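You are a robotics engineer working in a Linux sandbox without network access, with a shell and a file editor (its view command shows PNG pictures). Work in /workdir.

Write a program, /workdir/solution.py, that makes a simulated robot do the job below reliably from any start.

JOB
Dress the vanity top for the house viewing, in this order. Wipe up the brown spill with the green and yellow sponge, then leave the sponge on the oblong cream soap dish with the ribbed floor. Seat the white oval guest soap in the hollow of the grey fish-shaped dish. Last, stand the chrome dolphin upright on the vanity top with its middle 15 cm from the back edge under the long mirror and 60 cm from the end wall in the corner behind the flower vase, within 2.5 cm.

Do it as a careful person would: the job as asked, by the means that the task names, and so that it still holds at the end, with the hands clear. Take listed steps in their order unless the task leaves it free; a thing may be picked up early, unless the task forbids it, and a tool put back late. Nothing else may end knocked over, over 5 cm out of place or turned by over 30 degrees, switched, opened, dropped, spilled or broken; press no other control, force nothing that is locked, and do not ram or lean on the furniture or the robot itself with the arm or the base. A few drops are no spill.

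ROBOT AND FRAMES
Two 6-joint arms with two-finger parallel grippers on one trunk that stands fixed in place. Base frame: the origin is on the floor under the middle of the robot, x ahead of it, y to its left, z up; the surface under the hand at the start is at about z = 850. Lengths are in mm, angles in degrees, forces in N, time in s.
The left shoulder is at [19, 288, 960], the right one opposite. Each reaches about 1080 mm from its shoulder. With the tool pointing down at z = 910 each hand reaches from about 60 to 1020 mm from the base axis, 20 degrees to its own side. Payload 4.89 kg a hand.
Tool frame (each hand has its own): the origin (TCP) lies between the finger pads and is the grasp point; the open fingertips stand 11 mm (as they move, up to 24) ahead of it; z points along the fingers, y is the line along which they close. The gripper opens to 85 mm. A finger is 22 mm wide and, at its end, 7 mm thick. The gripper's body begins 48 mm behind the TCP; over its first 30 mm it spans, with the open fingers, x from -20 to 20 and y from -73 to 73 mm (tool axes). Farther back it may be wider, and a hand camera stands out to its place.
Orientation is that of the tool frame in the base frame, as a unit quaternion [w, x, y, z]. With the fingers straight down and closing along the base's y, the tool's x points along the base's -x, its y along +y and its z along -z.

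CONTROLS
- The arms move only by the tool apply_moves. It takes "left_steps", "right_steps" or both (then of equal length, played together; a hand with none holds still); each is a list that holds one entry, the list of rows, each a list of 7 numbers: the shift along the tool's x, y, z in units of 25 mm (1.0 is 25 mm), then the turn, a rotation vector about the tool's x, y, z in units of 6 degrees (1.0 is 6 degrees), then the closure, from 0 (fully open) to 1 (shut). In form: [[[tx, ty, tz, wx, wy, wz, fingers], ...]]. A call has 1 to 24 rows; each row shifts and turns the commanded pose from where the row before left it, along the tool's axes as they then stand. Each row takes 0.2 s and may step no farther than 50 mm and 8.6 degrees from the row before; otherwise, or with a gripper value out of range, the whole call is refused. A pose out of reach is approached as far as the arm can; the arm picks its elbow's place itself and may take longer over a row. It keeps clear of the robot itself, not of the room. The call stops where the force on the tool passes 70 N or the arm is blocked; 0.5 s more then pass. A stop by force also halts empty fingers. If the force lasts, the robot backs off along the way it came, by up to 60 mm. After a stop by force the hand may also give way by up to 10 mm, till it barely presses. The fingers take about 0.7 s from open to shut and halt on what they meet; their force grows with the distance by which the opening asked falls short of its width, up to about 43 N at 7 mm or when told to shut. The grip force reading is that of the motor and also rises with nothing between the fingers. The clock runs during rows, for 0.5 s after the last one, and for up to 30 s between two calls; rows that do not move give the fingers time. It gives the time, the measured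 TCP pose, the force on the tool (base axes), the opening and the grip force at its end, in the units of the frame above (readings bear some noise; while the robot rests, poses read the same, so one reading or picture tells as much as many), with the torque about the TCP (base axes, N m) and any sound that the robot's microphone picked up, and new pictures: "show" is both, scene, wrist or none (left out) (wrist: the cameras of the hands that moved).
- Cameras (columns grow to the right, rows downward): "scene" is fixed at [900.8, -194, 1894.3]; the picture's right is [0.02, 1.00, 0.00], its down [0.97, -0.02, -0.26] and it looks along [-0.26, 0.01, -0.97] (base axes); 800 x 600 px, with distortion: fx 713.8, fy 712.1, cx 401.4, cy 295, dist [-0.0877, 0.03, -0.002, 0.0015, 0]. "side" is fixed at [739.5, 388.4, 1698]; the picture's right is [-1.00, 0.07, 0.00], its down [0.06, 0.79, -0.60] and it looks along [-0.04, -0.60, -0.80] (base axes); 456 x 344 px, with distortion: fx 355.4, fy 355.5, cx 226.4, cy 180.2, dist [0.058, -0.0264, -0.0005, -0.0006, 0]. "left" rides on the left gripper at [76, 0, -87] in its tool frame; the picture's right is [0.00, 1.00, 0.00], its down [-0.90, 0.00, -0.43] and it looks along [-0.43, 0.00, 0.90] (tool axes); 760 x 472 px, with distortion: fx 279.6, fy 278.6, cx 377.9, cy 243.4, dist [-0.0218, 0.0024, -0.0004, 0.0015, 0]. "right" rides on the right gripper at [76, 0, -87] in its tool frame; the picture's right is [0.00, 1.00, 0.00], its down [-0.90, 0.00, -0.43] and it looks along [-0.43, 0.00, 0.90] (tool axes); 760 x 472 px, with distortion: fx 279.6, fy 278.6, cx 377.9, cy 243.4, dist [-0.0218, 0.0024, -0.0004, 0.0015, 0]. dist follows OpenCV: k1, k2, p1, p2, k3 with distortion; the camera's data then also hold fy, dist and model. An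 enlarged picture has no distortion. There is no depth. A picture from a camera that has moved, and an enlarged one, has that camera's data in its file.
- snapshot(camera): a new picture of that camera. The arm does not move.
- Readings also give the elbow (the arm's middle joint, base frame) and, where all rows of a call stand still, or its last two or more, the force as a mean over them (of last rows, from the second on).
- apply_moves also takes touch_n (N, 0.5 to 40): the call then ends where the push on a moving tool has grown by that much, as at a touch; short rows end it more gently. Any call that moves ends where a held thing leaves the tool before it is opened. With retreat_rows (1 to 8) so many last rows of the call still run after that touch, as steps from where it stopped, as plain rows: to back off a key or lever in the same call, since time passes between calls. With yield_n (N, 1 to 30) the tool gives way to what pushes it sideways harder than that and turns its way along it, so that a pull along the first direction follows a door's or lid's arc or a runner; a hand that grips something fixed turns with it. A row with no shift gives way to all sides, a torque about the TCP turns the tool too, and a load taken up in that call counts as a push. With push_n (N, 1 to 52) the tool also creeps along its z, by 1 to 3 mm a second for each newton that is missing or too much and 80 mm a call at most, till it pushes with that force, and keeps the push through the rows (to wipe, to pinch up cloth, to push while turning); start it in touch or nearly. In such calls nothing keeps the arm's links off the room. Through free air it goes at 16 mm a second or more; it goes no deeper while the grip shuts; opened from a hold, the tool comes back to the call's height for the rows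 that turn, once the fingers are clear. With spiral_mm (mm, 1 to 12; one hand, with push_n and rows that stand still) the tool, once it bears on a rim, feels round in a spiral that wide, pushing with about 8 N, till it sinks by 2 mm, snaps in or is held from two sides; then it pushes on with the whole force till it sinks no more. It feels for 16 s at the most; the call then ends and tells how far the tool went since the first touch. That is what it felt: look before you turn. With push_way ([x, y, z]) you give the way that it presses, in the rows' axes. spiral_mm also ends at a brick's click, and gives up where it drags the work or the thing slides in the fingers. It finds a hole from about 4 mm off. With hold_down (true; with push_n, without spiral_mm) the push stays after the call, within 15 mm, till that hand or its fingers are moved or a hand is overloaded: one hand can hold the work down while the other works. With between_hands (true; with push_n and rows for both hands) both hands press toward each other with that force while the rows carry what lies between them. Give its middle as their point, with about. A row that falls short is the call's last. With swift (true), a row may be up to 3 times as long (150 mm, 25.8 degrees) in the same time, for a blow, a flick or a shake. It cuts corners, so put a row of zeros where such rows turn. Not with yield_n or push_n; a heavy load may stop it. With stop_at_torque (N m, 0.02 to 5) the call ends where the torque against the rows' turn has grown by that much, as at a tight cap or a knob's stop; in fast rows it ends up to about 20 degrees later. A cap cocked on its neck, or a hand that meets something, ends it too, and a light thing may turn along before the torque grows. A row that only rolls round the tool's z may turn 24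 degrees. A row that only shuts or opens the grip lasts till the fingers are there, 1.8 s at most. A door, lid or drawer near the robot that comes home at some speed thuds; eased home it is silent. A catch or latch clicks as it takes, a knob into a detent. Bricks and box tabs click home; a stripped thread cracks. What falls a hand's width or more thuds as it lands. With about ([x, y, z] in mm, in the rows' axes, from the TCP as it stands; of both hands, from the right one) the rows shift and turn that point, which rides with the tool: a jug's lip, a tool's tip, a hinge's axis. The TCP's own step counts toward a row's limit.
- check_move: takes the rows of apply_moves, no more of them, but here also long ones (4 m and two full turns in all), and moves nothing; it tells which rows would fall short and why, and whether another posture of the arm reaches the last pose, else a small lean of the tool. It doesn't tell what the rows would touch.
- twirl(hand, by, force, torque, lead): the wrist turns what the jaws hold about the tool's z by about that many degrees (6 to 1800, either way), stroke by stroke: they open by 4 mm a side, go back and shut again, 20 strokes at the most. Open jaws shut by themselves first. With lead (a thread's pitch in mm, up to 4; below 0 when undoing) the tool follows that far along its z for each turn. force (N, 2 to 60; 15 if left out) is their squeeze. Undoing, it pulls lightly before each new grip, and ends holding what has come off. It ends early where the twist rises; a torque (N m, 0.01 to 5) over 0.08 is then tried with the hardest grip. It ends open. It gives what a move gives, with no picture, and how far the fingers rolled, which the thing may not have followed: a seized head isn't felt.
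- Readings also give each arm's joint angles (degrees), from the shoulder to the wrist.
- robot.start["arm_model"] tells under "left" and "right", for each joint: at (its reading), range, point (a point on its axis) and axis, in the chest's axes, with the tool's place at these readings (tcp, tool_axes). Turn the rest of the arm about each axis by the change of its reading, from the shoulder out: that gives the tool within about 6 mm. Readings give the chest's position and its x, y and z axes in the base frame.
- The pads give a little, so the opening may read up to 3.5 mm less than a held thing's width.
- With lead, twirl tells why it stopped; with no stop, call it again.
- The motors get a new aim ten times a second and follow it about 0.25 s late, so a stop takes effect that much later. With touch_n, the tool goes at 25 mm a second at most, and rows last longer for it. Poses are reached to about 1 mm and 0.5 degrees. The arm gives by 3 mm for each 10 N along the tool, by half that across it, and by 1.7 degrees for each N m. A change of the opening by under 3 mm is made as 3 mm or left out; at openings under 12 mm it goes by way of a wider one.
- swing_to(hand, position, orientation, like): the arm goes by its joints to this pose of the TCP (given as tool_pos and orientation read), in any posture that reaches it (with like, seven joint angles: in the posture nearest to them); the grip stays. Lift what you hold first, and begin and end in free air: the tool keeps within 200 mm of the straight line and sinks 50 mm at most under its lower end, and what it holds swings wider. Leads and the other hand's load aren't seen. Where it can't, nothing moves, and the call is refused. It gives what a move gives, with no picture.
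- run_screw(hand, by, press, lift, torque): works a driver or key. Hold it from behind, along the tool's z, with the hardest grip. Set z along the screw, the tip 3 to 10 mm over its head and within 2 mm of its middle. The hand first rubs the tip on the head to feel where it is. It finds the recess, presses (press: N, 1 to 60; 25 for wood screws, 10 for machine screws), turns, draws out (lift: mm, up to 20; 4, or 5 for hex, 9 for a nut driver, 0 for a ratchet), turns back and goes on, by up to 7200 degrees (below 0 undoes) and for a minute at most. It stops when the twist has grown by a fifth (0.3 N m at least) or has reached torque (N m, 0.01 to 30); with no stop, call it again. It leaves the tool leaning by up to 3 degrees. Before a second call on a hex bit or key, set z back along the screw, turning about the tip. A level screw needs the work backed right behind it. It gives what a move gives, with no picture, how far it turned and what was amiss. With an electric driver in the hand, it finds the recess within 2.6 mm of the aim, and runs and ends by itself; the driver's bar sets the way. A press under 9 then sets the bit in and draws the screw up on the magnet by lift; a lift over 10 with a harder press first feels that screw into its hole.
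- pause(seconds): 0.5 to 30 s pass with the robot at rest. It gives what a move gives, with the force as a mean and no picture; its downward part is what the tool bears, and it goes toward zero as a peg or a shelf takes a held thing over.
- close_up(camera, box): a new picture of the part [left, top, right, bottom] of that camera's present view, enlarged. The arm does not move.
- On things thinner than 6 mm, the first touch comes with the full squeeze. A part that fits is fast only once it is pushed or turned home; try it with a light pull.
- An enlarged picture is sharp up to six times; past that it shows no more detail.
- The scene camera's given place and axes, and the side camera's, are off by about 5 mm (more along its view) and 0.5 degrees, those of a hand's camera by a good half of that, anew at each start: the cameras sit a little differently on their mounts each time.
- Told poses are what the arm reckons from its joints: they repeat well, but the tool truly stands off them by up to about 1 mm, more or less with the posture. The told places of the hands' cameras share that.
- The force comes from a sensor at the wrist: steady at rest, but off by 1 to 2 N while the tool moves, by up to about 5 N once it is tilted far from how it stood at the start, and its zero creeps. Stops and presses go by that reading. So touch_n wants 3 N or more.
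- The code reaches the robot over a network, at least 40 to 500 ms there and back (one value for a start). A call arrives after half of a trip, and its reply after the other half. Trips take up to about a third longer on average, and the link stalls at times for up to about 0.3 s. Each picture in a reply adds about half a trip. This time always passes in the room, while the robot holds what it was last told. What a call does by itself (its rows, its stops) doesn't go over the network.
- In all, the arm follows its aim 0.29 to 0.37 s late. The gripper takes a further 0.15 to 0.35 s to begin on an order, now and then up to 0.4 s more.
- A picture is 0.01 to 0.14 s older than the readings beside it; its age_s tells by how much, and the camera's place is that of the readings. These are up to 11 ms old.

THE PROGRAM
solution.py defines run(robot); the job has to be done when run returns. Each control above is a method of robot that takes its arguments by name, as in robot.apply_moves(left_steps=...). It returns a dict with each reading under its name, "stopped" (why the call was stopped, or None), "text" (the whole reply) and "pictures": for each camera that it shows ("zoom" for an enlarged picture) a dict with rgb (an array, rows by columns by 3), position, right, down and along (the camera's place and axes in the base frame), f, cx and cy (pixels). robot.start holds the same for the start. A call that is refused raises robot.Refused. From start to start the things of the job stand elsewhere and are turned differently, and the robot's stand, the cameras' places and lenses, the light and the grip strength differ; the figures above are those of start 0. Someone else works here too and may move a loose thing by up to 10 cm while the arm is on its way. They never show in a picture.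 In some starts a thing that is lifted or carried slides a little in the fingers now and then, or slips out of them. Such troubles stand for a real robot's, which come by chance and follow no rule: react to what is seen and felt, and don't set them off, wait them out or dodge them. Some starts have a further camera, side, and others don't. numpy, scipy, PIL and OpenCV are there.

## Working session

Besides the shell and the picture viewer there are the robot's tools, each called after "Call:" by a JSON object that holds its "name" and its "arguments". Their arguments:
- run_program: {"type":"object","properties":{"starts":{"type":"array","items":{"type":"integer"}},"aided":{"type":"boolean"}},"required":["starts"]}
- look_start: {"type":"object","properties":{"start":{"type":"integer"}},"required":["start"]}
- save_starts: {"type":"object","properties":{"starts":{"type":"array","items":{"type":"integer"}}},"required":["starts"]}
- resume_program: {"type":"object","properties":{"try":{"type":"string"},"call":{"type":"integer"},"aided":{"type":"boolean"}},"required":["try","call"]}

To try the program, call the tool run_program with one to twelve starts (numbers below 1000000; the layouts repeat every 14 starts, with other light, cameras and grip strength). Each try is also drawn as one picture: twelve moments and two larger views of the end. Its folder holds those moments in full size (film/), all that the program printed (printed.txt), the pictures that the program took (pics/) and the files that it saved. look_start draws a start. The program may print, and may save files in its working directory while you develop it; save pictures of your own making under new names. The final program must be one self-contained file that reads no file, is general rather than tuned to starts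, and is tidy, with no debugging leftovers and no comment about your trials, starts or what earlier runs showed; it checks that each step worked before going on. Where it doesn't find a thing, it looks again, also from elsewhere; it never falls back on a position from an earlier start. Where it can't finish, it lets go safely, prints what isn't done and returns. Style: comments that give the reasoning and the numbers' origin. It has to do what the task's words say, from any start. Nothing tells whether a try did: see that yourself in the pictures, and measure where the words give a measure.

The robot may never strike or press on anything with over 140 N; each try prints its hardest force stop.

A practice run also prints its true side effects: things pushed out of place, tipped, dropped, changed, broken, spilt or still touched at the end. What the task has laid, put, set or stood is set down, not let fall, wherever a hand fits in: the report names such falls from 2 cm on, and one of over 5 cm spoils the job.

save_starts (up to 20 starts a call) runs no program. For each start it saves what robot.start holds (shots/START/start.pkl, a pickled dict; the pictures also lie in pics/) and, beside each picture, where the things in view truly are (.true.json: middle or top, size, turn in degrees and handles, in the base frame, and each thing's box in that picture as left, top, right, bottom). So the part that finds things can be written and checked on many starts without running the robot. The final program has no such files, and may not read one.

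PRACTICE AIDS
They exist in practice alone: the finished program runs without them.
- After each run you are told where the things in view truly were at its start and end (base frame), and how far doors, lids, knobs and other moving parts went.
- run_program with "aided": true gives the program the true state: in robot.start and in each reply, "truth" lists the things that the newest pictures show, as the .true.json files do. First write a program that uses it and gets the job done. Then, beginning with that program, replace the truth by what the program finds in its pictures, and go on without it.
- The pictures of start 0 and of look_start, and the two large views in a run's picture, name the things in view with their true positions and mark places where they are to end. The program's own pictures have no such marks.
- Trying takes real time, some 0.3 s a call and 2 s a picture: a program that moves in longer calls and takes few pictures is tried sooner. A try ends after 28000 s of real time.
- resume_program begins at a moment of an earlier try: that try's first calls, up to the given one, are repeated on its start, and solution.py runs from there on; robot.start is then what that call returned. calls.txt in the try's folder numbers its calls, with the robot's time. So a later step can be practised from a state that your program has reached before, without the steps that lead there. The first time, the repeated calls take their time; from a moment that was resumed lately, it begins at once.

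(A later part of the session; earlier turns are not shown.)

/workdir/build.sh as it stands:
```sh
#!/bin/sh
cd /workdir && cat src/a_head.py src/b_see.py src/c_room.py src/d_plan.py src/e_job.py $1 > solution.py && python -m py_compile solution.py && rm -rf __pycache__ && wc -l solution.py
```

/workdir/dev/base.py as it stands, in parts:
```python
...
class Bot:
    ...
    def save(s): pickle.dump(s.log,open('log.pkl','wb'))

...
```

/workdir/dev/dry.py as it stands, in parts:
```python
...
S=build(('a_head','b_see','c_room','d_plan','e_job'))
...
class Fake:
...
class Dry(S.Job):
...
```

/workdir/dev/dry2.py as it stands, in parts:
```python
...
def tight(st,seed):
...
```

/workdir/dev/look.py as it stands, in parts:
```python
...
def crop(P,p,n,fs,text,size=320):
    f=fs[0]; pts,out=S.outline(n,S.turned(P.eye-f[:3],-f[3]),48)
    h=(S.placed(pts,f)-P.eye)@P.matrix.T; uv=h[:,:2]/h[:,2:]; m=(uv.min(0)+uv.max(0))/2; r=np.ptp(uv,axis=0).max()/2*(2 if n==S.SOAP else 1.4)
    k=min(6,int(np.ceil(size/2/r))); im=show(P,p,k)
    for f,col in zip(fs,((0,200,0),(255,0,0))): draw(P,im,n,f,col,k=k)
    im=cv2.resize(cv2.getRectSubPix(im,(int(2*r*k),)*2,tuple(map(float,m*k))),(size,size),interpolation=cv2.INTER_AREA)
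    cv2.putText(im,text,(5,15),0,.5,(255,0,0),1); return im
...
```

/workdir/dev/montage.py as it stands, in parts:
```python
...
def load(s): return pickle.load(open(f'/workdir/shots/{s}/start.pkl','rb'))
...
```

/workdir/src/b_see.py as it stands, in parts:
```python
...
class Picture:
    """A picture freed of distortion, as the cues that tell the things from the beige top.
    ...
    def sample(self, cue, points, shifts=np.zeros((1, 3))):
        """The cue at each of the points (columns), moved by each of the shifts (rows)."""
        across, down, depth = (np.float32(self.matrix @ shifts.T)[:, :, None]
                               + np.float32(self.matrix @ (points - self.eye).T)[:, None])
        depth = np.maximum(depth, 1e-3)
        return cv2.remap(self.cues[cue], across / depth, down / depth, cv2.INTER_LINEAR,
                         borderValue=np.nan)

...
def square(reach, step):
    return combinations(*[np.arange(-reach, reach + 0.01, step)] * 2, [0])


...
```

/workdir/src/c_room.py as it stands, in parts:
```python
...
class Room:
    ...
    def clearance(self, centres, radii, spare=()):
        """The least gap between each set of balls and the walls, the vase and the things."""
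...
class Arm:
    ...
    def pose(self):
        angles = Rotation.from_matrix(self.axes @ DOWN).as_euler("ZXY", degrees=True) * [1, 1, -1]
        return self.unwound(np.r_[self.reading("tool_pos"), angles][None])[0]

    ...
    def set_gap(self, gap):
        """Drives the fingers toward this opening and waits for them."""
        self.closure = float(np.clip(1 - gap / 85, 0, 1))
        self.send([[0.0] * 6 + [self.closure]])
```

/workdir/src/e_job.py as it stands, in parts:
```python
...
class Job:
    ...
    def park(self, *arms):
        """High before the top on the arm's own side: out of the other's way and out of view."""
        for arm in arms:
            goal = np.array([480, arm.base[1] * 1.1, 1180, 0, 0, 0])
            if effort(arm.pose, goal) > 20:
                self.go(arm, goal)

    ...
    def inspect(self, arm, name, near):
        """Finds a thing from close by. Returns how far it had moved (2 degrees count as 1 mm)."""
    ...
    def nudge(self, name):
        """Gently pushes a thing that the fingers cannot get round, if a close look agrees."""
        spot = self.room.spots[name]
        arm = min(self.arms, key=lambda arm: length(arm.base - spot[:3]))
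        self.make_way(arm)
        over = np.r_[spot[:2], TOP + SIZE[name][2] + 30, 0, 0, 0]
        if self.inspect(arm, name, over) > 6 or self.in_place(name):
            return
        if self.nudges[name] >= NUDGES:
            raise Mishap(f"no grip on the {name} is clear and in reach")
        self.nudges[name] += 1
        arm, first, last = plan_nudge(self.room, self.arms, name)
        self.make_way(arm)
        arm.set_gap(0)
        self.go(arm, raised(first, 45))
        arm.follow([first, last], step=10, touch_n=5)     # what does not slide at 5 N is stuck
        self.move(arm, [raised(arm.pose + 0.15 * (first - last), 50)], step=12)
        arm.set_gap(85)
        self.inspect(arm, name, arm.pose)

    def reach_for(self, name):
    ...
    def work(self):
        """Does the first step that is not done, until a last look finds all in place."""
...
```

```bash
grep -v "^3/.*\[\]$" /tmp/d3.txt
```

```text
11/33 [850, -134, 850, 29] gap -5 to fish dish margin 100: ['Nr[ 0. 45.]/20', 'r90/20', 'r180/10'] high [48, 20] rows 243 6s []
13/33 [759, -440, 850, -127] gap -3 to dolphin margin 193: ['Nr[45.  0.]/20', 'r180/-30', 'r180/10'] high [48, 20] rows 279 10s []
10/36 [779, -436, 850, -135] gap 7 to dolphin margin 170: ['r180/20', 'r180/10'] high [102, 20] rows 202 7s []
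0/38 [851, -295, 850, 74] gap -7 to fish dish margin 154: ['Nr[-39.  23.]/-20', 'r0/10', 'r180/10'] high [48, 20] rows 245 5s []
11/38 [851, -131, 850, 31] gap -3 to fish dish margin 99: ['Nr[ 0. 45.]/30', 'r270/20', 'r180/10'] high [48, 20] rows 241 5s []
12/39 [870, -459, 850, -36] gap 24 to dolphin margin 130: ['r180/10', 'r180/10'] high [67, 20] rows 200 3s []
13/39 [808, -395, 850, -175] gap 9 to fish dish margin 141: ['Nr[ 32. -32.]/10', 'r180/0', 'r180/10'] high [48, 20] rows 248 6s []
0/40 [831, -279, 850, 71] gap 4 to fish dish margin 174: ['Nr[  0. -45.]/20', 'r0/0', 'r180/10'] high [48, 20] rows 229 5s []
10/40 [758, -435, 850, -131] gap 6 to dolphin margin 149: ['r180/20', 'r180/10'] high [102, 20] rows 199 8s []
0/41 [831, -272, 850, 72] gap 1 to fish dish margin 174: ['Nr[  0. -45.]/20', 'r0/0', 'r180/10'] high [48, 20] rows 227 5s []
```

View /workdir/runs/026_start92/film.png

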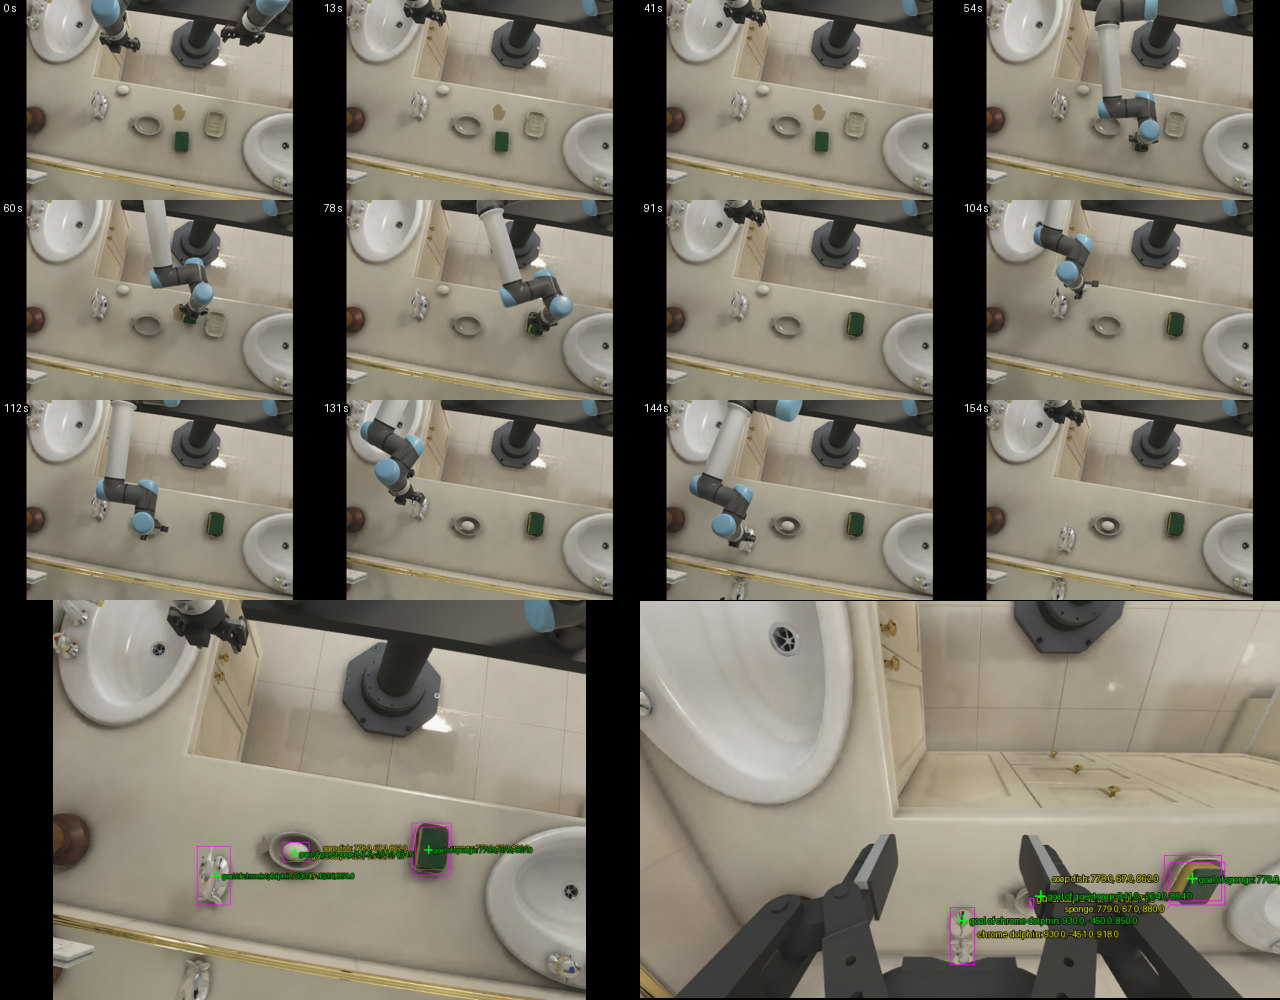

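Call:
{"name": "run_program", "arguments": {"starts": [107,108,109,110,111,112,113,114,115,116,119,120]}}

```text
start 107: the program ran to its end; ended at 169 s after 74 calls; force stops 0; side effects: none; picture: runs/027_start107/film.png
truly, at the start (base frame, mm): sponge middle [693.0, 25.0, 866.0]; soap dish middle [891.0, 139.0, 862.0], turned 81.0 degrees; guest soap middle [793.0, -271.0, 867.0], turned -67.0 degrees; spa dish top [944.0, -123.0, 854.0], turned 8.0 degrees; chrome dolphin middle [771.0, -515.0, 918.0], turned -180.0 degrees; vanity top top [830.0, -200.0, 850.0], turned -180.0 degrees
truly, at the end (base frame, mm): sponge middle [891.0, 139.0, 880.0]; soap dish middle [891.0, 139.0, 862.0], turned 81.0 degrees; guest soap middle [940.0, -124.0, 871.0], turned -163.0 degrees; spa dish top [944.0, -123.0, 854.0], turned 8.0 degrees; chrome dolphin middle [926.0, -450.0, 918.0], turned 178.0 degrees; vanity top top [830.0, -200.0, 850.0], turned -180.0 degrees
truly, parts that move: window basin hot tap turns from 0 (shut) to 90 (open) degrees: 0 at the start, 0 to 0 on the way, 0 at the end; left power point switch turns from -10 (shut) to 10 (open) degrees: -10 at the start, -10 to -10 on the way, -10 at the end; vanity top drawer slides from 0 (shut) to 293 (open) mm: 0 at the start, 0 to 0 on the way, 0 at the end; side basin cold tap turns from 0 (shut) to 90 (open) degrees: 0 at the start, 0 to 0 on the way, 0 at the end
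The spill is wiped up, and sponge, soap and dolphin are in their places.

start 108: the program ran to its end; ended at 173 s after 75 calls; force stops 0; side effects: none; picture: runs/027_start108/film.png
truly, at the start (base frame, mm): sponge middle [700.0, 0.0, 866.0]; soap dish middle [876.0, 112.0, 862.0], turned -130.0 degrees; guest soap middle [773.0, -467.0, 867.0], turned -107.0 degrees; spa dish top [872.0, -128.0, 854.0], turned -113.0 degrees; chrome dolphin middle [787.0, -368.0, 918.0], turned 180.0 degrees; vanity top top [780.0, -200.0, 850.0], turned 180.0 degrees; fish soap dish middle [868.0, -138.0, 865.0], turned -113.0 degrees
truly, at the end (base frame, mm): sponge middle [877.0, 112.0, 880.0]; soap dish middle [876.0, 112.0, 862.0], turned -130.0 degrees; guest soap middle [873.0, -128.0, 871.0], turned -119.0 degrees; spa dish top [872.0, -128.0, 854.0], turned -113.0 degrees; chrome dolphin middle [882.0, -449.0, 918.0], turned -180.0 degrees; vanity top top [780.0, -200.0, 850.0], turned 180.0 degrees
truly, parts that move: window basin hot tap turns from 0 (shut) to 90 (open) degrees: 0 at the start, 0 to 0 on the way, 0 at the end; left power point switch turns from -10 (shut) to 10 (open) degrees: -10 at the start, -10 to -10 on the way, -10 at the end; vanity top drawer slides from 0 (shut) to 293 (open) mm: 0 at the start, 0 to 0 on the way, 0 at the end; side basin cold tap turns from 0 (shut) to 90 (open) degrees: 0 at the start, 0 to 0 on the way, 0 at the end
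The spill is wiped up, and sponge, soap and dolphin are in their places.

start 109: the program ran to its end; ended at 177 s after 74 calls; force stops 0; side effects: none; picture: runs/027_start109/film.png
truly, at the start (base frame, mm): sponge middle [637.0, 58.0, 866.0]; soap dish middle [831.0, 97.0, 862.0], turned 98.0 degrees; guest soap middle [785.0, -187.0, 867.0], turned 33.0 degrees; spa dish top [908.0, -190.0, 854.0], turned 90.0 degrees; chrome dolphin middle [710.0, -488.0, 918.0], turned 180.0 degrees; vanity top top [730.0, -200.0, 850.0], turned 180.0 degrees; left power point switch middle [962.0, -590.0, 1258.0], turned to -10.0 degrees (shut -10.0, open 10.0); wooden vase middle [815.0, -865.0, 1089.0], turned 180.0 degrees
truly, at the end (base frame, mm): sponge middle [832.0, 96.0, 880.0]; soap dish middle [831.0, 97.0, 862.0], turned 98.0 degrees; guest soap middle [906.0, -192.0, 871.0], turned 86.0 degrees; spa dish top [908.0, -190.0, 854.0], turned 90.0 degrees; chrome dolphin middle [829.0, -454.0, 918.0], turned 178.0 degrees; vanity top top [730.0, -200.0, 850.0], turned 180.0 degrees
truly, parts that move: left power point switch turns from -10 (shut) to 10 (open) degrees: -10 at the start, -10 to -10 on the way, -10 at the end; window basin hot tap turns from 0 (shut) to 90 (open) degrees: 0 at the start, 0 to 0 on the way, 0 at the end; vanity top drawer slides from 0 (shut) to 293 (open) mm: 0 at the start, 0 to 0 on the way, 0 at the end; side basin cold tap turns from 0 (shut) to 90 (open) degrees: 0 at the start, 0 to 0 on the way, 0 at the end
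The spill is wiped up, and sponge, soap and dolphin are in their places.

start 110: the program ran to its end; ended at 170 s after 76 calls; force stops 0; side effects: none; picture: runs/027_start110/film.png
truly, at the start (base frame, mm): sponge middle [641.0, 73.0, 866.0]; soap dish middle [909.0, 115.0, 862.0], turned -160.0 degrees; guest soap middle [789.0, -460.0, 867.0], turned -44.0 degrees; spa dish top [899.0, -183.0, 854.0], turned -125.0 degrees; chrome dolphin middle [807.0, -377.0, 918.0], turned 180.0 degrees; vanity top top [780.0, -200.0, 850.0], turned 180.0 degrees; left power point switch middle [1012.0, -590.0, 1258.0], turned to -10.0 degrees (shut -10.0, open 10.0); right power point switch middle [1012.0, -650.0, 1258.0], turned to -10.0 degrees (shut -10.0, open 10.0)
truly, at the end (base frame, mm): sponge middle [909.0, 114.0, 880.0]; soap dish middle [909.0, 115.0, 862.0], turned -160.0 degrees; guest soap middle [897.0, -184.0, 871.0], turned -123.0 degrees; spa dish top [898.0, -183.0, 854.0], turned -125.0 degrees; chrome dolphin middle [882.0, -451.0, 918.0], turned -180.0 degrees; vanity top top [780.0, -200.0, 850.0], turned 180.0 degrees
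truly, parts that move: left power point switch turns from -10 (shut) to 10 (open) degrees: -10 at the start, -10 to -10 on the way, -10 at the end; right power point switch turns from -10 (shut) to 10 (open) degrees: -10 at the start, -10 to -10 on the way, -10 at the end; window basin hot tap turns from 0 (shut) to 90 (open) degrees: 0 at the start, 0 to 0 on the way, 0 at the end; vanity top drawer slides from 0 (shut) to 293 (open) mm: 0 at the start, 0 to 0 on the way, 0 at the end; side basin cold tap turns from 0 (shut) to 90 (open) degrees: 0 at the start, 0 to 0 on the way, 0 at the end
The spill is wiped up, and sponge, soap and dolphin are in their places.

start 111: the program ran to its end; ended at 198 s after 75 calls; force stops 0; side effects: none; picture: runs/027_start111/film.png
truly, at the start (base frame, mm): sponge middle [576.0, 92.0, 866.0]; soap dish middle [868.0, -59.0, 862.0], turned 77.0 degrees; guest soap middle [849.0, -438.0, 867.0], turned -157.0 degrees; spa dish top [822.0, -272.0, 854.0], turned 90.0 degrees; chrome dolphin middle [681.0, -395.0, 918.0], turned -180.0 degrees; vanity top top [730.0, -200.0, 850.0], turned -180.0 degrees
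truly, at the end (base frame, mm): sponge middle [869.0, -59.0, 880.0]; soap dish middle [868.0, -59.0, 862.0], turned 77.0 degrees; guest soap middle [823.0, -272.0, 871.0], turned -89.0 degrees; spa dish top [823.0, -272.0, 854.0], turned 90.0 degrees; chrome dolphin middle [829.0, -451.0, 918.0], turned -179.0 degrees; vanity top top [730.0, -200.0, 850.0], turned -180.0 degrees
truly, parts that move: window basin hot tap turns from 0 (shut) to 90 (open) degrees: 0 at the start, 0 to 0 on the way, 0 at the end; vanity top drawer slides from 0 (shut) to 293 (open) mm: 0 at the start, 0 to 0 on the way, 0 at the end; side basin cold tap turns from 0 (shut) to 90 (open) degrees: 0 at the start, 0 to 0 on the way, 0 at the end
The spill is wiped up, and sponge, soap and dolphin are in their places.

start 112: the program ran to its end; ended at 177 s after 74 calls; force stops 0; side effects: none; picture: runs/027_start112/film.png
truly, at the start (base frame, mm): sponge middle [675.0, 30.0, 866.0]; soap dish middle [858.0, 34.0, 862.0], turned -28.0 degrees; guest soap middle [777.0, -244.0, 867.0], turned 88.0 degrees; spa dish top [901.0, -243.0, 854.0], turned 117.0 degrees; chrome dolphin middle [723.0, -455.0, 918.0], turned -180.0 degrees; vanity top top [780.0, -200.0, 850.0], turned -180.0 degrees
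truly, at the end (base frame, mm): sponge middle [858.0, 34.0, 880.0]; soap dish middle [858.0, 34.0, 862.0], turned -28.0 degrees; guest soap middle [902.0, -243.0, 871.0], turned 110.0 degrees; spa dish top [901.0, -243.0, 854.0], turned 117.0 degrees; chrome dolphin middle [881.0, -448.0, 918.0], turned -179.0 degrees; vanity top top [780.0, -200.0, 850.0], turned -180.0 degrees
truly, parts that move: window basin hot tap turns from 0 (shut) to 90 (open) degrees: 0 at the start, 0 to 0 on the way, 0 at the end; left power point switch turns from -10 (shut) to 10 (open) degrees: -10 at the start, -10 to -10 on the way, -10 at the end; vanity top drawer slides from 0 (shut) to 293 (open) mm: 0 at the start, 0 to 0 on the way, 0 at the end; side basin cold tap turns from 0 (shut) to 90 (open) degrees: 0 at the start, 0 to 0 on the way, 0 at the end
The spill is wiped up, and sponge, soap and dolphin are in their places.

start 113: the program ran to its end; ended at 167 s after 75 calls; force stops 0; side effects: none; picture: runs/027_start113/film.png
truly, at the start (base frame, mm): sponge middle [706.0, -10.0, 866.0]; soap dish middle [936.0, 0.0, 862.0], turned 32.0 degrees; guest soap middle [680.0, -546.0, 867.0], turned 56.0 degrees; spa dish top [896.0, -191.0, 854.0], turned 176.0 degrees; chrome dolphin middle [810.0, -450.0, 918.0], turned -180.0 degrees; vanity top top [780.0, -250.0, 850.0], turned -180.0 degrees
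truly, at the end (base frame, mm): sponge middle [936.0, 0.0, 880.0]; soap dish middle [936.0, 0.0, 862.0], turned 32.0 degrees; guest soap middle [895.0, -192.0, 871.0], turned -7.0 degrees; spa dish top [896.0, -192.0, 854.0], turned 176.0 degrees; chrome dolphin middle [879.0, -501.0, 918.0], turned 179.0 degrees; vanity top top [780.0, -250.0, 850.0], turned -180.0 degrees
truly, parts that move: window basin hot tap turns from 0 (shut) to 90 (open) degrees: 0 at the start, 0 to 0 on the way, 0 at the end; vanity top drawer slides from 0 (shut) to 293 (open) mm: 0 at the start, 0 to 0 on the way, 0 at the end; side basin cold tap turns from 0 (shut) to 90 (open) degrees: 0 at the start, 0 to 0 on the way, 0 at the end
The spill is wiped up, and sponge, soap and dolphin are in their places.

start 114: the program ran to its end; ended at 169 s after 81 calls; force stops 0; side effects: none; picture: runs/027_start114/film.png
truly, at the start (base frame, mm): sponge middle [586.0, 56.0, 866.0]; soap dish middle [756.0, 96.0, 862.0], turned -19.0 degrees; guest soap middle [831.0, -307.0, 867.0], turned 53.0 degrees; spa dish top [817.0, -95.0, 854.0], turned -49.0 degrees; chrome dolphin middle [624.0, -444.0, 918.0], turned -180.0 degrees; vanity top top [730.0, -200.0, 850.0], turned -180.0 degrees
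truly, at the end (base frame, mm): sponge middle [757.0, 96.0, 880.0]; soap dish middle [756.0, 96.0, 862.0], turned -19.0 degrees; guest soap middle [819.0, -92.0, 871.0], turned 132.0 degrees; spa dish top [818.0, -94.0, 854.0], turned -50.0 degrees; chrome dolphin middle [828.0, -449.0, 918.0], turned 180.0 degrees; vanity top top [730.0, -200.0, 850.0], turned -180.0 degrees
truly, parts that move: window basin hot tap turns from 0 (shut) to 90 (open) degrees: 0 at the start, 0 to 0 on the way, 0 at the end; vanity top drawer slides from 0 (shut) to 293 (open) mm: 0 at the start, 0 to 0 on the way, 0 at the end; side basin cold tap turns from 0 (shut) to 90 (open) degrees: 0 at the start, 0 to 0 on the way, 0 at the end
The spill is wiped up, and sponge, soap and dolphin are in their places.

start 115: the program ran to its end; ended at 158 s after 74 calls; force stops 0; side effects: none; picture: runs/027_start115/film.png
truly, at the start (base frame, mm): sponge middle [764.0, -19.0, 866.0]; soap dish middle [906.0, 18.0, 862.0], turned -66.0 degrees; guest soap middle [721.0, -380.0, 867.0], turned -79.0 degrees; spa dish top [897.0, -339.0, 854.0], turned 73.0 degrees; chrome dolphin middle [616.0, -507.0, 918.0], turned -180.0 degrees; vanity top top [730.0, -250.0, 850.0], turned -180.0 degrees
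truly, at the end (base frame, mm): sponge middle [908.0, 17.0, 881.0]; soap dish middle [906.0, 18.0, 862.0], turned -66.0 degrees; guest soap middle [895.0, -338.0, 871.0], turned -111.0 degrees; spa dish top [893.0, -338.0, 854.0], turned 71.0 degrees; chrome dolphin middle [830.0, -503.0, 918.0], turned 180.0 degrees; vanity top top [730.0, -250.0, 850.0], turned -180.0 degrees
truly, parts that move: window basin hot tap turns from 0 (shut) to 90 (open) degrees: 0 at the start, 0 to 0 on the way, 0 at the end; vanity top drawer slides from 0 (shut) to 293 (open) mm: 0 at the start, 0 to 0 on the way, 0 at the end; side basin cold tap turns from 0 (shut) to 90 (open) degrees: 0 at the start, 0 to 0 on the way, 0 at the end
The spill is wiped up, and sponge, soap and dolphin are in their places.

start 116: the program ran to its end; ended at 196 s after 76 calls; force stops 0; side effects: none; picture: runs/027_start116/film.png
truly, at the start (base frame, mm): sponge middle [749.0, 134.0, 866.0]; soap dish middle [947.0, 15.0, 862.0], turned -128.0 degrees; guest soap middle [730.0, -213.0, 867.0], turned 91.0 degrees; spa dish top [900.0, -150.0, 854.0], turned -17.0 degrees; chrome dolphin middle [816.0, -352.0, 918.0], turned -180.0 degrees; vanity top top [830.0, -200.0, 850.0], turned -180.0 degrees
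truly, at the end (base frame, mm): sponge middle [948.0, 15.0, 880.0]; soap dish middle [947.0, 15.0, 862.0], turned -128.0 degrees; guest soap middle [901.0, -147.0, 871.0], turned 165.0 degrees; spa dish top [900.0, -148.0, 854.0], turned -18.0 degrees; chrome dolphin middle [928.0, -448.0, 918.0], turned 180.0 degrees; vanity top top [830.0, -200.0, 850.0], turned -180.0 degrees
truly, parts that move: window basin hot tap turns from 0 (shut) to 90 (open) degrees: 0 at the start, 0 to 0 on the way, 0 at the end; left power point switch turns from -10 (shut) to 10 (open) degrees: -10 at the start, -10 to -10 on the way, -10 at the end; vanity top drawer slides from 0 (shut) to 293 (open) mm: 0 at the start, 0 to 0 on the way, 0 at the end; side basin cold tap turns from 0 (shut) to 90 (open) degrees: 0 at the start, 0 to 0 on the way, 0 at the end
The spill is wiped up, and sponge, soap and dolphin are in their places.

start 119: the program ran to its end; ended at 198 s after 81 calls; force stops 0; side effects: none; picture: runs/027_start119/film.png
truly, at the start (base frame, mm): sponge middle [830.0, 63.0, 866.0]; soap dish middle [966.0, 7.0, 862.0], turned 94.0 degrees; guest soap middle [673.0, -363.0, 867.0], turned -15.0 degrees; spa dish top [985.0, -277.0, 854.0], turned 40.0 degrees; chrome dolphin middle [823.0, -502.0, 918.0], turned 180.0 degrees; vanity top top [830.0, -250.0, 850.0], turned 180.0 degrees
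truly, at the end (base frame, mm): sponge middle [960.0, 6.0, 880.0]; soap dish middle [959.0, 7.0, 862.0], turned 94.0 degrees; guest soap middle [984.0, -277.0, 871.0], turned -138.0 degrees; spa dish top [984.0, -277.0, 854.0], turned 39.0 degrees; chrome dolphin middle [934.0, -503.0, 918.0], turned 179.0 degrees; vanity top top [830.0, -250.0, 850.0], turned 180.0 degrees
truly, parts that move: window basin hot tap turns from 0 (shut) to 90 (open) degrees: 0 at the start, 0 to 0 on the way, 0 at the end; side basin cold tap turns from 0 (shut) to 90 (open) degrees: 0 at the start, 0 to 0 on the way, 0 at the end; vanity top drawer slides from 0 (shut) to 293 (open) mm: 0 at the start, 0 to 0 on the way, 0 at the end
The spill is wiped up, and sponge, soap and dolphin are in their places.

start 120: the program ran to its end; ended at 157 s after 74 calls; force stops 0; side effects: none; picture: runs/027_start120/film.png
truly, at the start (base frame, mm): sponge middle [890.0, -87.0, 866.0]; soap dish middle [778.0, 67.0, 862.0], turned 179.0 degrees; guest soap middle [682.0, -422.0, 867.0], turned 101.0 degrees; spa dish top [839.0, -264.0, 854.0], turned -90.0 degrees; chrome dolphin middle [773.0, -520.0, 918.0], turned -180.0 degrees; vanity top top [830.0, -200.0, 850.0], turned -180.0 degrees
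truly, at the end (base frame, mm): sponge middle [779.0, 67.0, 880.0]; soap dish middle [778.0, 67.0, 862.0], turned 179.0 degrees; guest soap middle [838.0, -266.0, 871.0], turned 92.0 degrees; spa dish top [838.0, -264.0, 854.0], turned -90.0 degrees; chrome dolphin middle [926.0, -451.0, 918.0], turned -180.0 degrees; vanity top top [830.0, -200.0, 850.0], turned -180.0 degrees
truly, parts that move: window basin hot tap turns from 0 (shut) to 90 (open) degrees: 0 at the start, 0 to 0 on the way, 0 at the end; left power point switch turns from -10 (shut) to 10 (open) degrees: -10 at the start, -10 to -10 on the way, -10 at the end; vanity top drawer slides from 0 (shut) to 293 (open) mm: 0 at the start, 0 to 0 on the way, 0 at the end; side basin cold tap turns from 0 (shut) to 90 (open) degrees: 0 at the start, 0 to 0 on the way, 0 at the end
The spill is wiped up, and sponge, soap and dolphin are in their places.
```

```bash
cd /workdir; grep -c . /tmp/d3.txt; grep -v "\[\]$" /tmp/d3.txt; tail -1 /tmp/d3.txt; cat > dev/ends.py <<'E'
import sys,glob
from PIL import Image, ImageDraw
ds=sorted(glob.glob(f'/workdir/runs/{sys.argv[1]}_start*'),key=lambda x:int(x.split('start')[-1]))
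W=Image.new('RGB',(4*440,3*400))
for i,d in enumerate(ds):
    im=Image.open(sorted(glob.glob(d+'/film/*'))[-1]).convert('RGB').crop((100,0,540,400))
    ImageDraw.Draw(im).text((5,5),d.split('/')[-1],fill=(255,0,0)); W.paste(im,((i%4)*440,(i//4)*400))
W.save('/tmp/ends.png')
E
python3 dev/ends.py 027; python3 -c "
from PIL import Image, ImageDraw
import glob
fs=[f for f in sorted(glob.glob('runs/026_start92/pics/*.png')) if 44<=int(f.split('/')[-1][:3])]
W=Image.new('RGB',(3*620,3*400))
for i,f in enumerate(fs[:9]):
    im=Image.open(f).convert('RGB'); im.thumbnail((620,400))
    ImageDraw.Draw(im).text((5,5),f.split('/')[-1],fill=(255,0,0))
    W.paste(im,((i%3)*620,(i//3)*400))
W.save('/tmp/m92.png')
"
```

```text
23
10/48 [810, -429, 850, -134] gap -0 to dolphin margin 191: ['Nr[-39. -23.]/-30'] high [] rows 79 27s ['the right hand has no clear way', 'the right hand has no clear way', 'the right hand has no clear way', 'FAILED']
3/52 [726, -447, 850, -102] gap 25 to dolphin margin 171: ['r180/-20', 'r180/10'] high [52, 20] rows 190 3s []
```

View /tmp/m92.png

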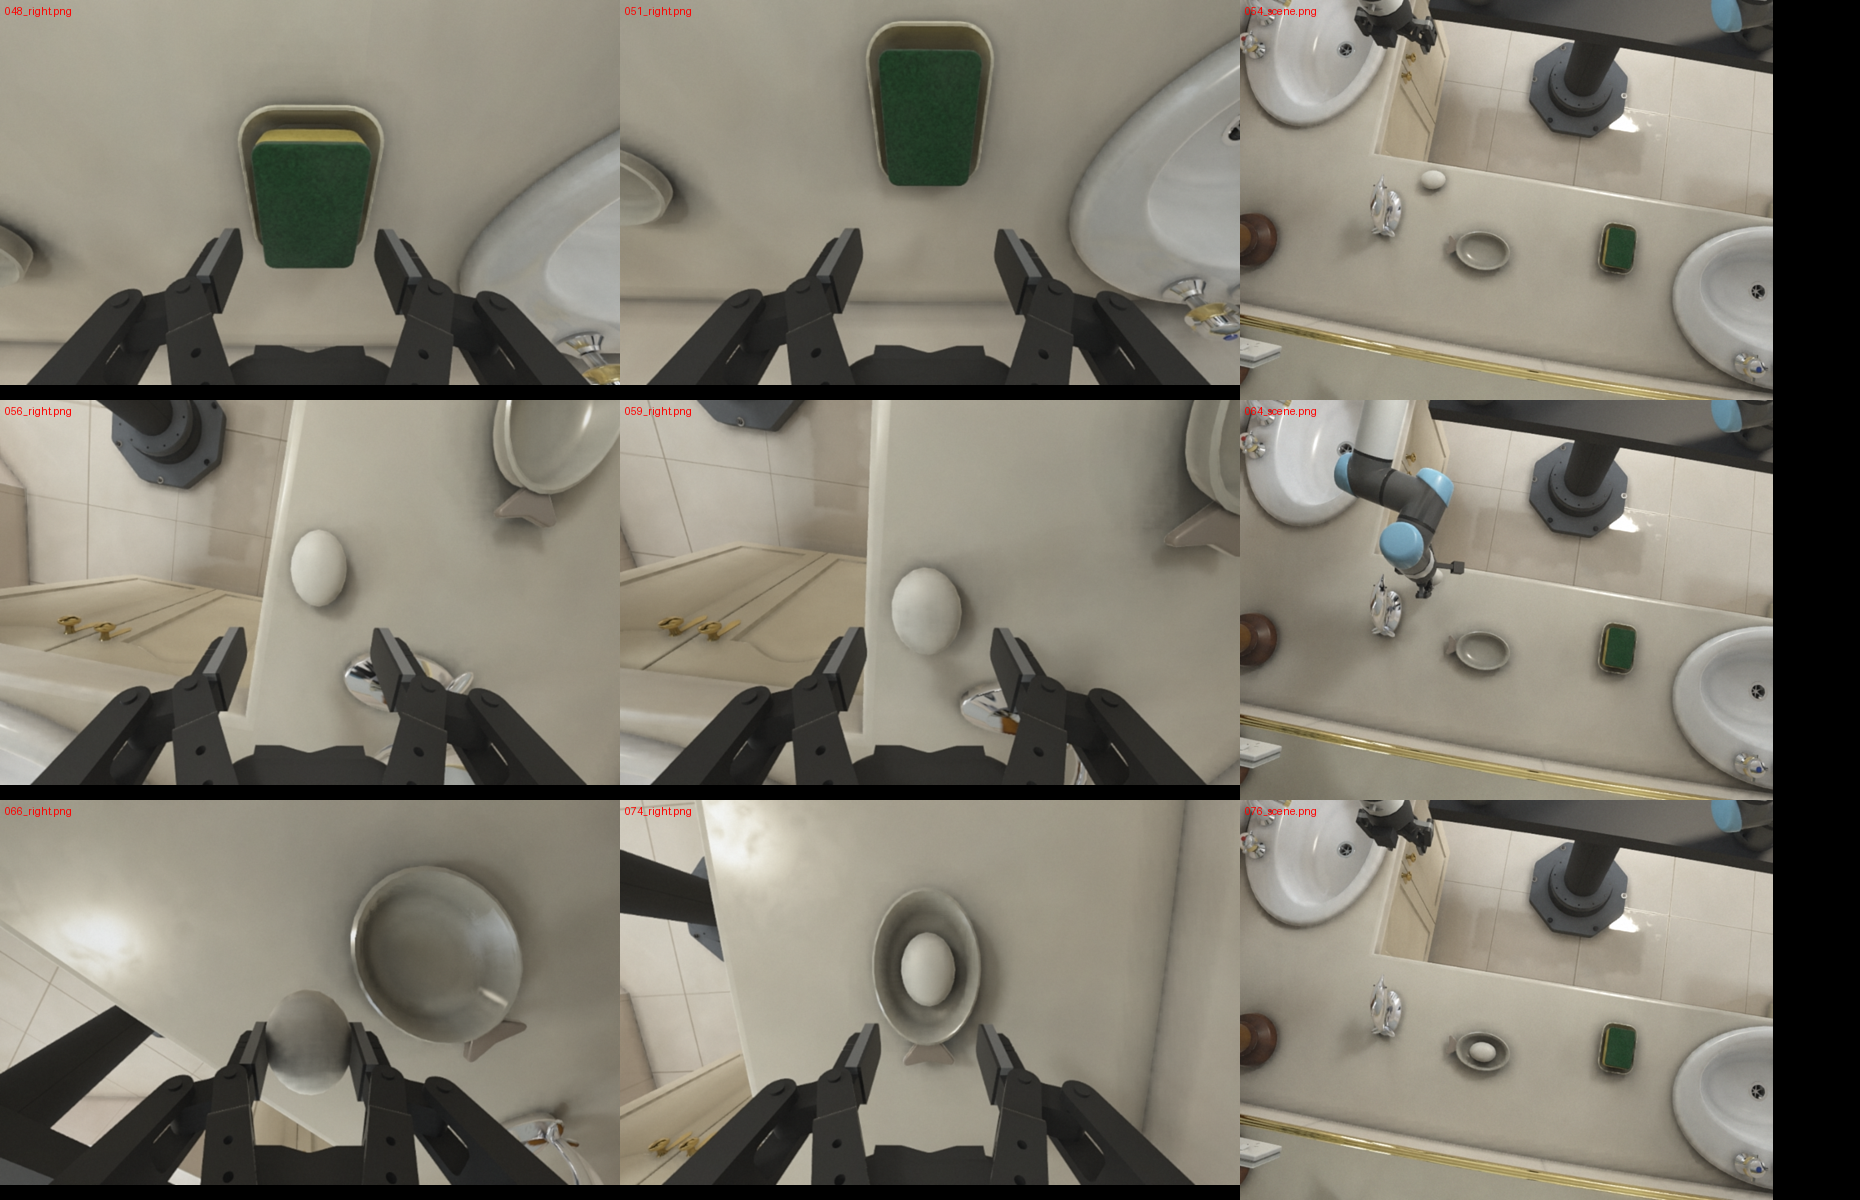

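View /tmp/ends.png

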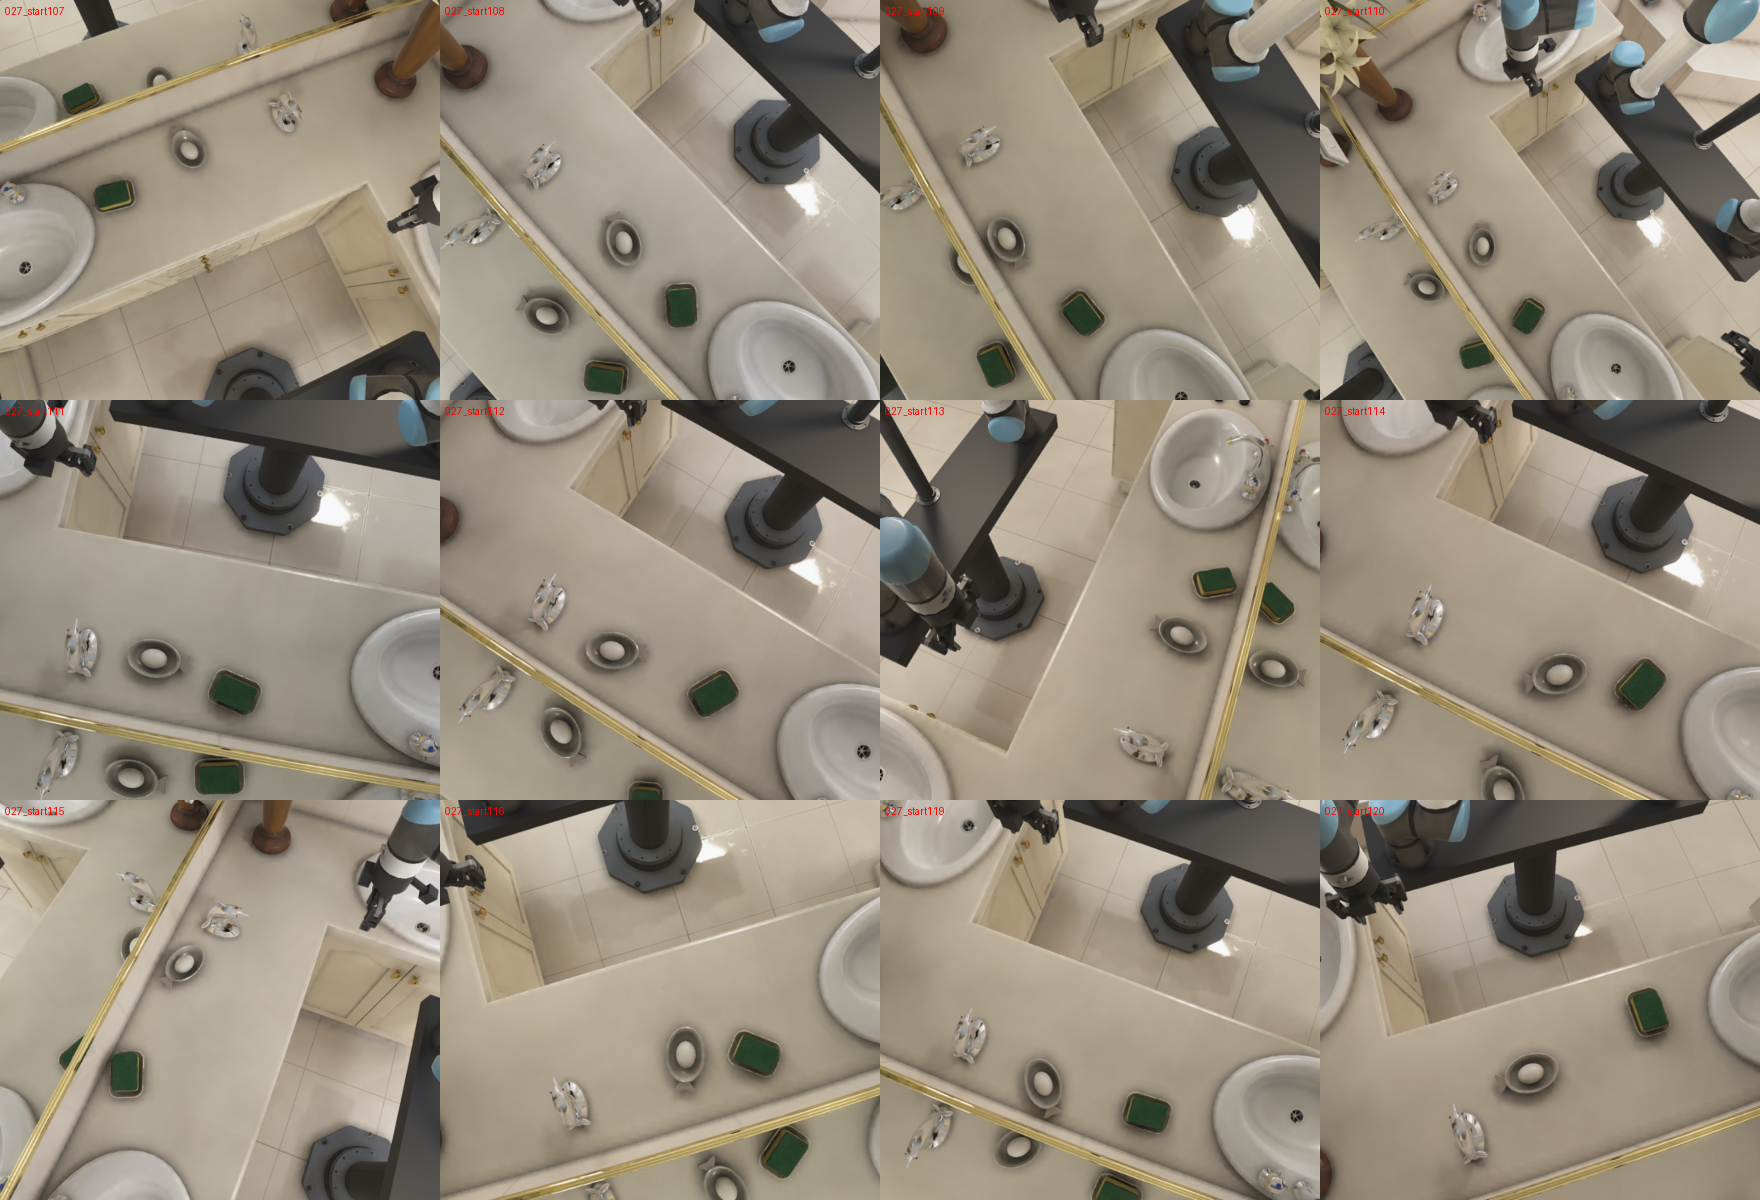

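```bash
cd /workdir && pkill -f dry2.py; ls runs/027_start116/pics | grep png | tr '\n' ' '; python3 -c "
from PIL import Image, ImageDraw
import glob
fs=sorted(glob.glob('runs/027_start116/film/*'))
W=Image.new('RGB',(1520,972))
for i,f in enumerate((fs[0],fs[-1])):
    W.paste(Image.open(f).convert('RGB').crop((247,137,399,237)).resize((760,500),Image.LANCZOS),(i*760,0))
ps=[f for f in sorted(glob.glob('runs/027_start116/pics/*.png')) if 33<=int(f.split('/')[-1][:3]) and 'scene' not in f][:2]
for i,f in enumerate(ps):
    im=Image.open(f).convert('RGB'); ImageDraw.Draw(im).text((5,5),f,fill=(255,0,0)); W.paste(im,(i*760,500))
W.save('/tmp/m116.png')
"; cd dev; cat > t48.py <<'E'
from dry2 import *
d,room,what=tight(10,48); f=Fake(d); f.width=None; f.gr=[]; job=Dry(f); f.job=job; job.room=room; job.wiped=True
print({n:np.round(s) for n,s in room.spots.items()})
try: job.work()
except S.Mishap as m: print(m)
arm=job.right; print(np.round(arm.pose),arm.gap,[np.round(S.clearance(room,arm,arm.pose[None],g),1) for g in (0,85)])
E
python3 t48.py
```

```text
000_left.png 000_right.png 000_scene.png 000_side.png 004_scene.png 006_left.png 010_right.png 014_right.png 016_right.png 019_scene.png 022_right.png 024_right.png 029_scene.png 037_right.png 043_right.png 049_right.png 052_right.png 055_scene.png 057_right.png 060_right.png 065_scene.png 067_right.png 075_right.png 077_scene.png 079_right.png 082_right.png 086_scene.png 093_right.png 095_scene.png {'sponge': array([ 876.,  112.,  862., -130.]), 'ribbed dish': array([ 876.,  112.,  850., -130.]), 'guest soap': array([ 810., -429.,  850., -134.]), 'fish dish': array([ 872., -128.,  850., -113.]), 'dolphin': array([ 787., -368.,  850., -180.])}
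the right hand has no clear way
[ 818. -439.  986.  -60.    0.  -30.] 85.0 [array([25.1]), array([22.4])]
```

View /tmp/m116.png

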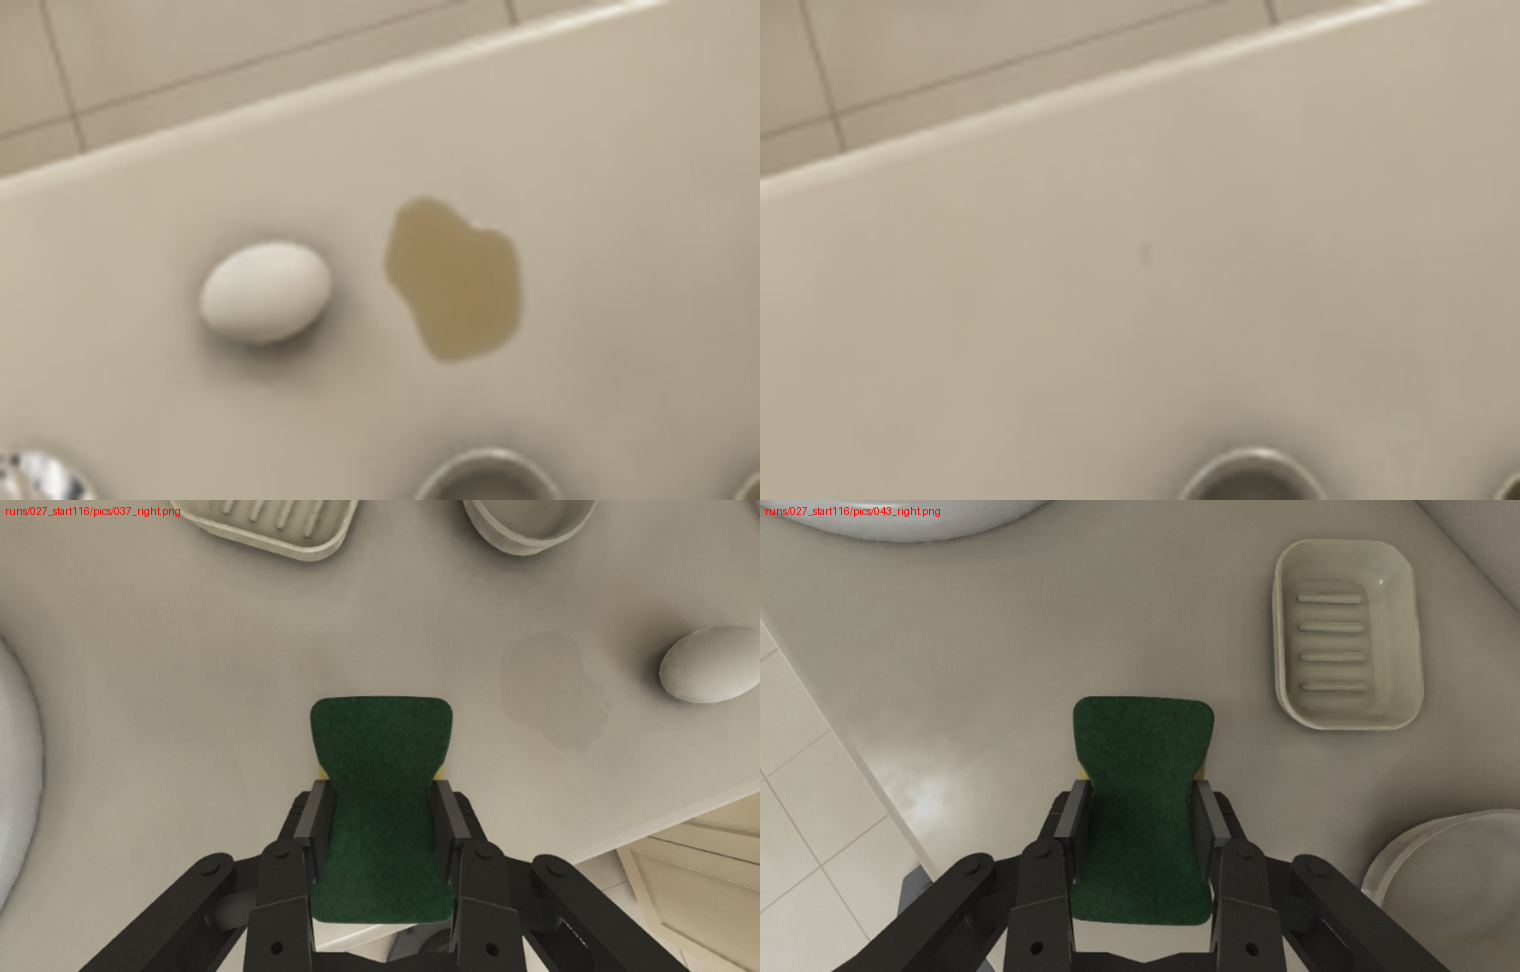

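```bash
cd /workdir && python3 - <<'E'
def sub(path, old, new):
    s=open(path).read(); assert s.count(old)==1,(path,old,s.count(old)); open(path,'w').write(s.replace(old,new))
sub('src/e_job.py','''        arm.set_gap(85)
        self.inspect(arm, name, arm.pose)
''','''        self.park(arm)                        # there may be no room here for the fingers to open
        arm.set_gap(85)
        self.inspect(arm, name, over)
''')
E
cd dev; python3 t48.py; cat > speck.py <<'E'
from ev import *
import json
from PIL import Image
ims=[]
for f in ('../runs/027_start116/pics/022_right','../runs/027_start116/pics/037_right','../runs/027_start116/pics/057_right','../runs/027_start116/pics/067_right'):
    p=json.load(open(f+'.json')); p['rgb']=np.array(Image.open(f+'.png').convert('RGB')); P=S.Picture(p)
    g=S.square(70,0.5)+(748,-122,850)
    n=281; row=[]
    for cue,k in (('brown',600),('light',600)):
        v=np.concatenate([P.sample(cue,c)[0] for c in np.array_split(g,4)]).reshape(n,n); v=v-np.nanmedian(v); row.append(np.uint8(np.clip(128+k*np.nan_to_num(v),0,255)))
        if cue=='brown': print(f[-9:],np.round(np.nanpercentile(v[60:220,90:220],[1,50,99,99.9,100]),3))
    ims.append(np.vstack(row))
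Image.fromarray(np.hstack(ims)).save('/tmp/speck.png')
E
python3 speck.py
```

```text
{'sponge': array([ 876.,  112.,  862., -130.]), 'ribbed dish': array([ 876.,  112.,  850., -130.]), 'guest soap': array([ 810., -429.,  850., -134.]), 'fish dish': array([ 872., -128.,  850., -113.]), 'dolphin': array([ 787., -368.,  850., -180.])}
[ 480. -462. 1180.    0.    0.   -0.] 67.0 [array([208.9]), array([208.9])]
022_right [-0.015  0.278  0.385  0.399  0.406]
037_right [-0.007  0.013  0.028  0.031  0.033]
057_right [-0.011  0.002  0.01   0.013  0.016]
067_right [-0.111  0.004  0.051  0.069  0.083]
```

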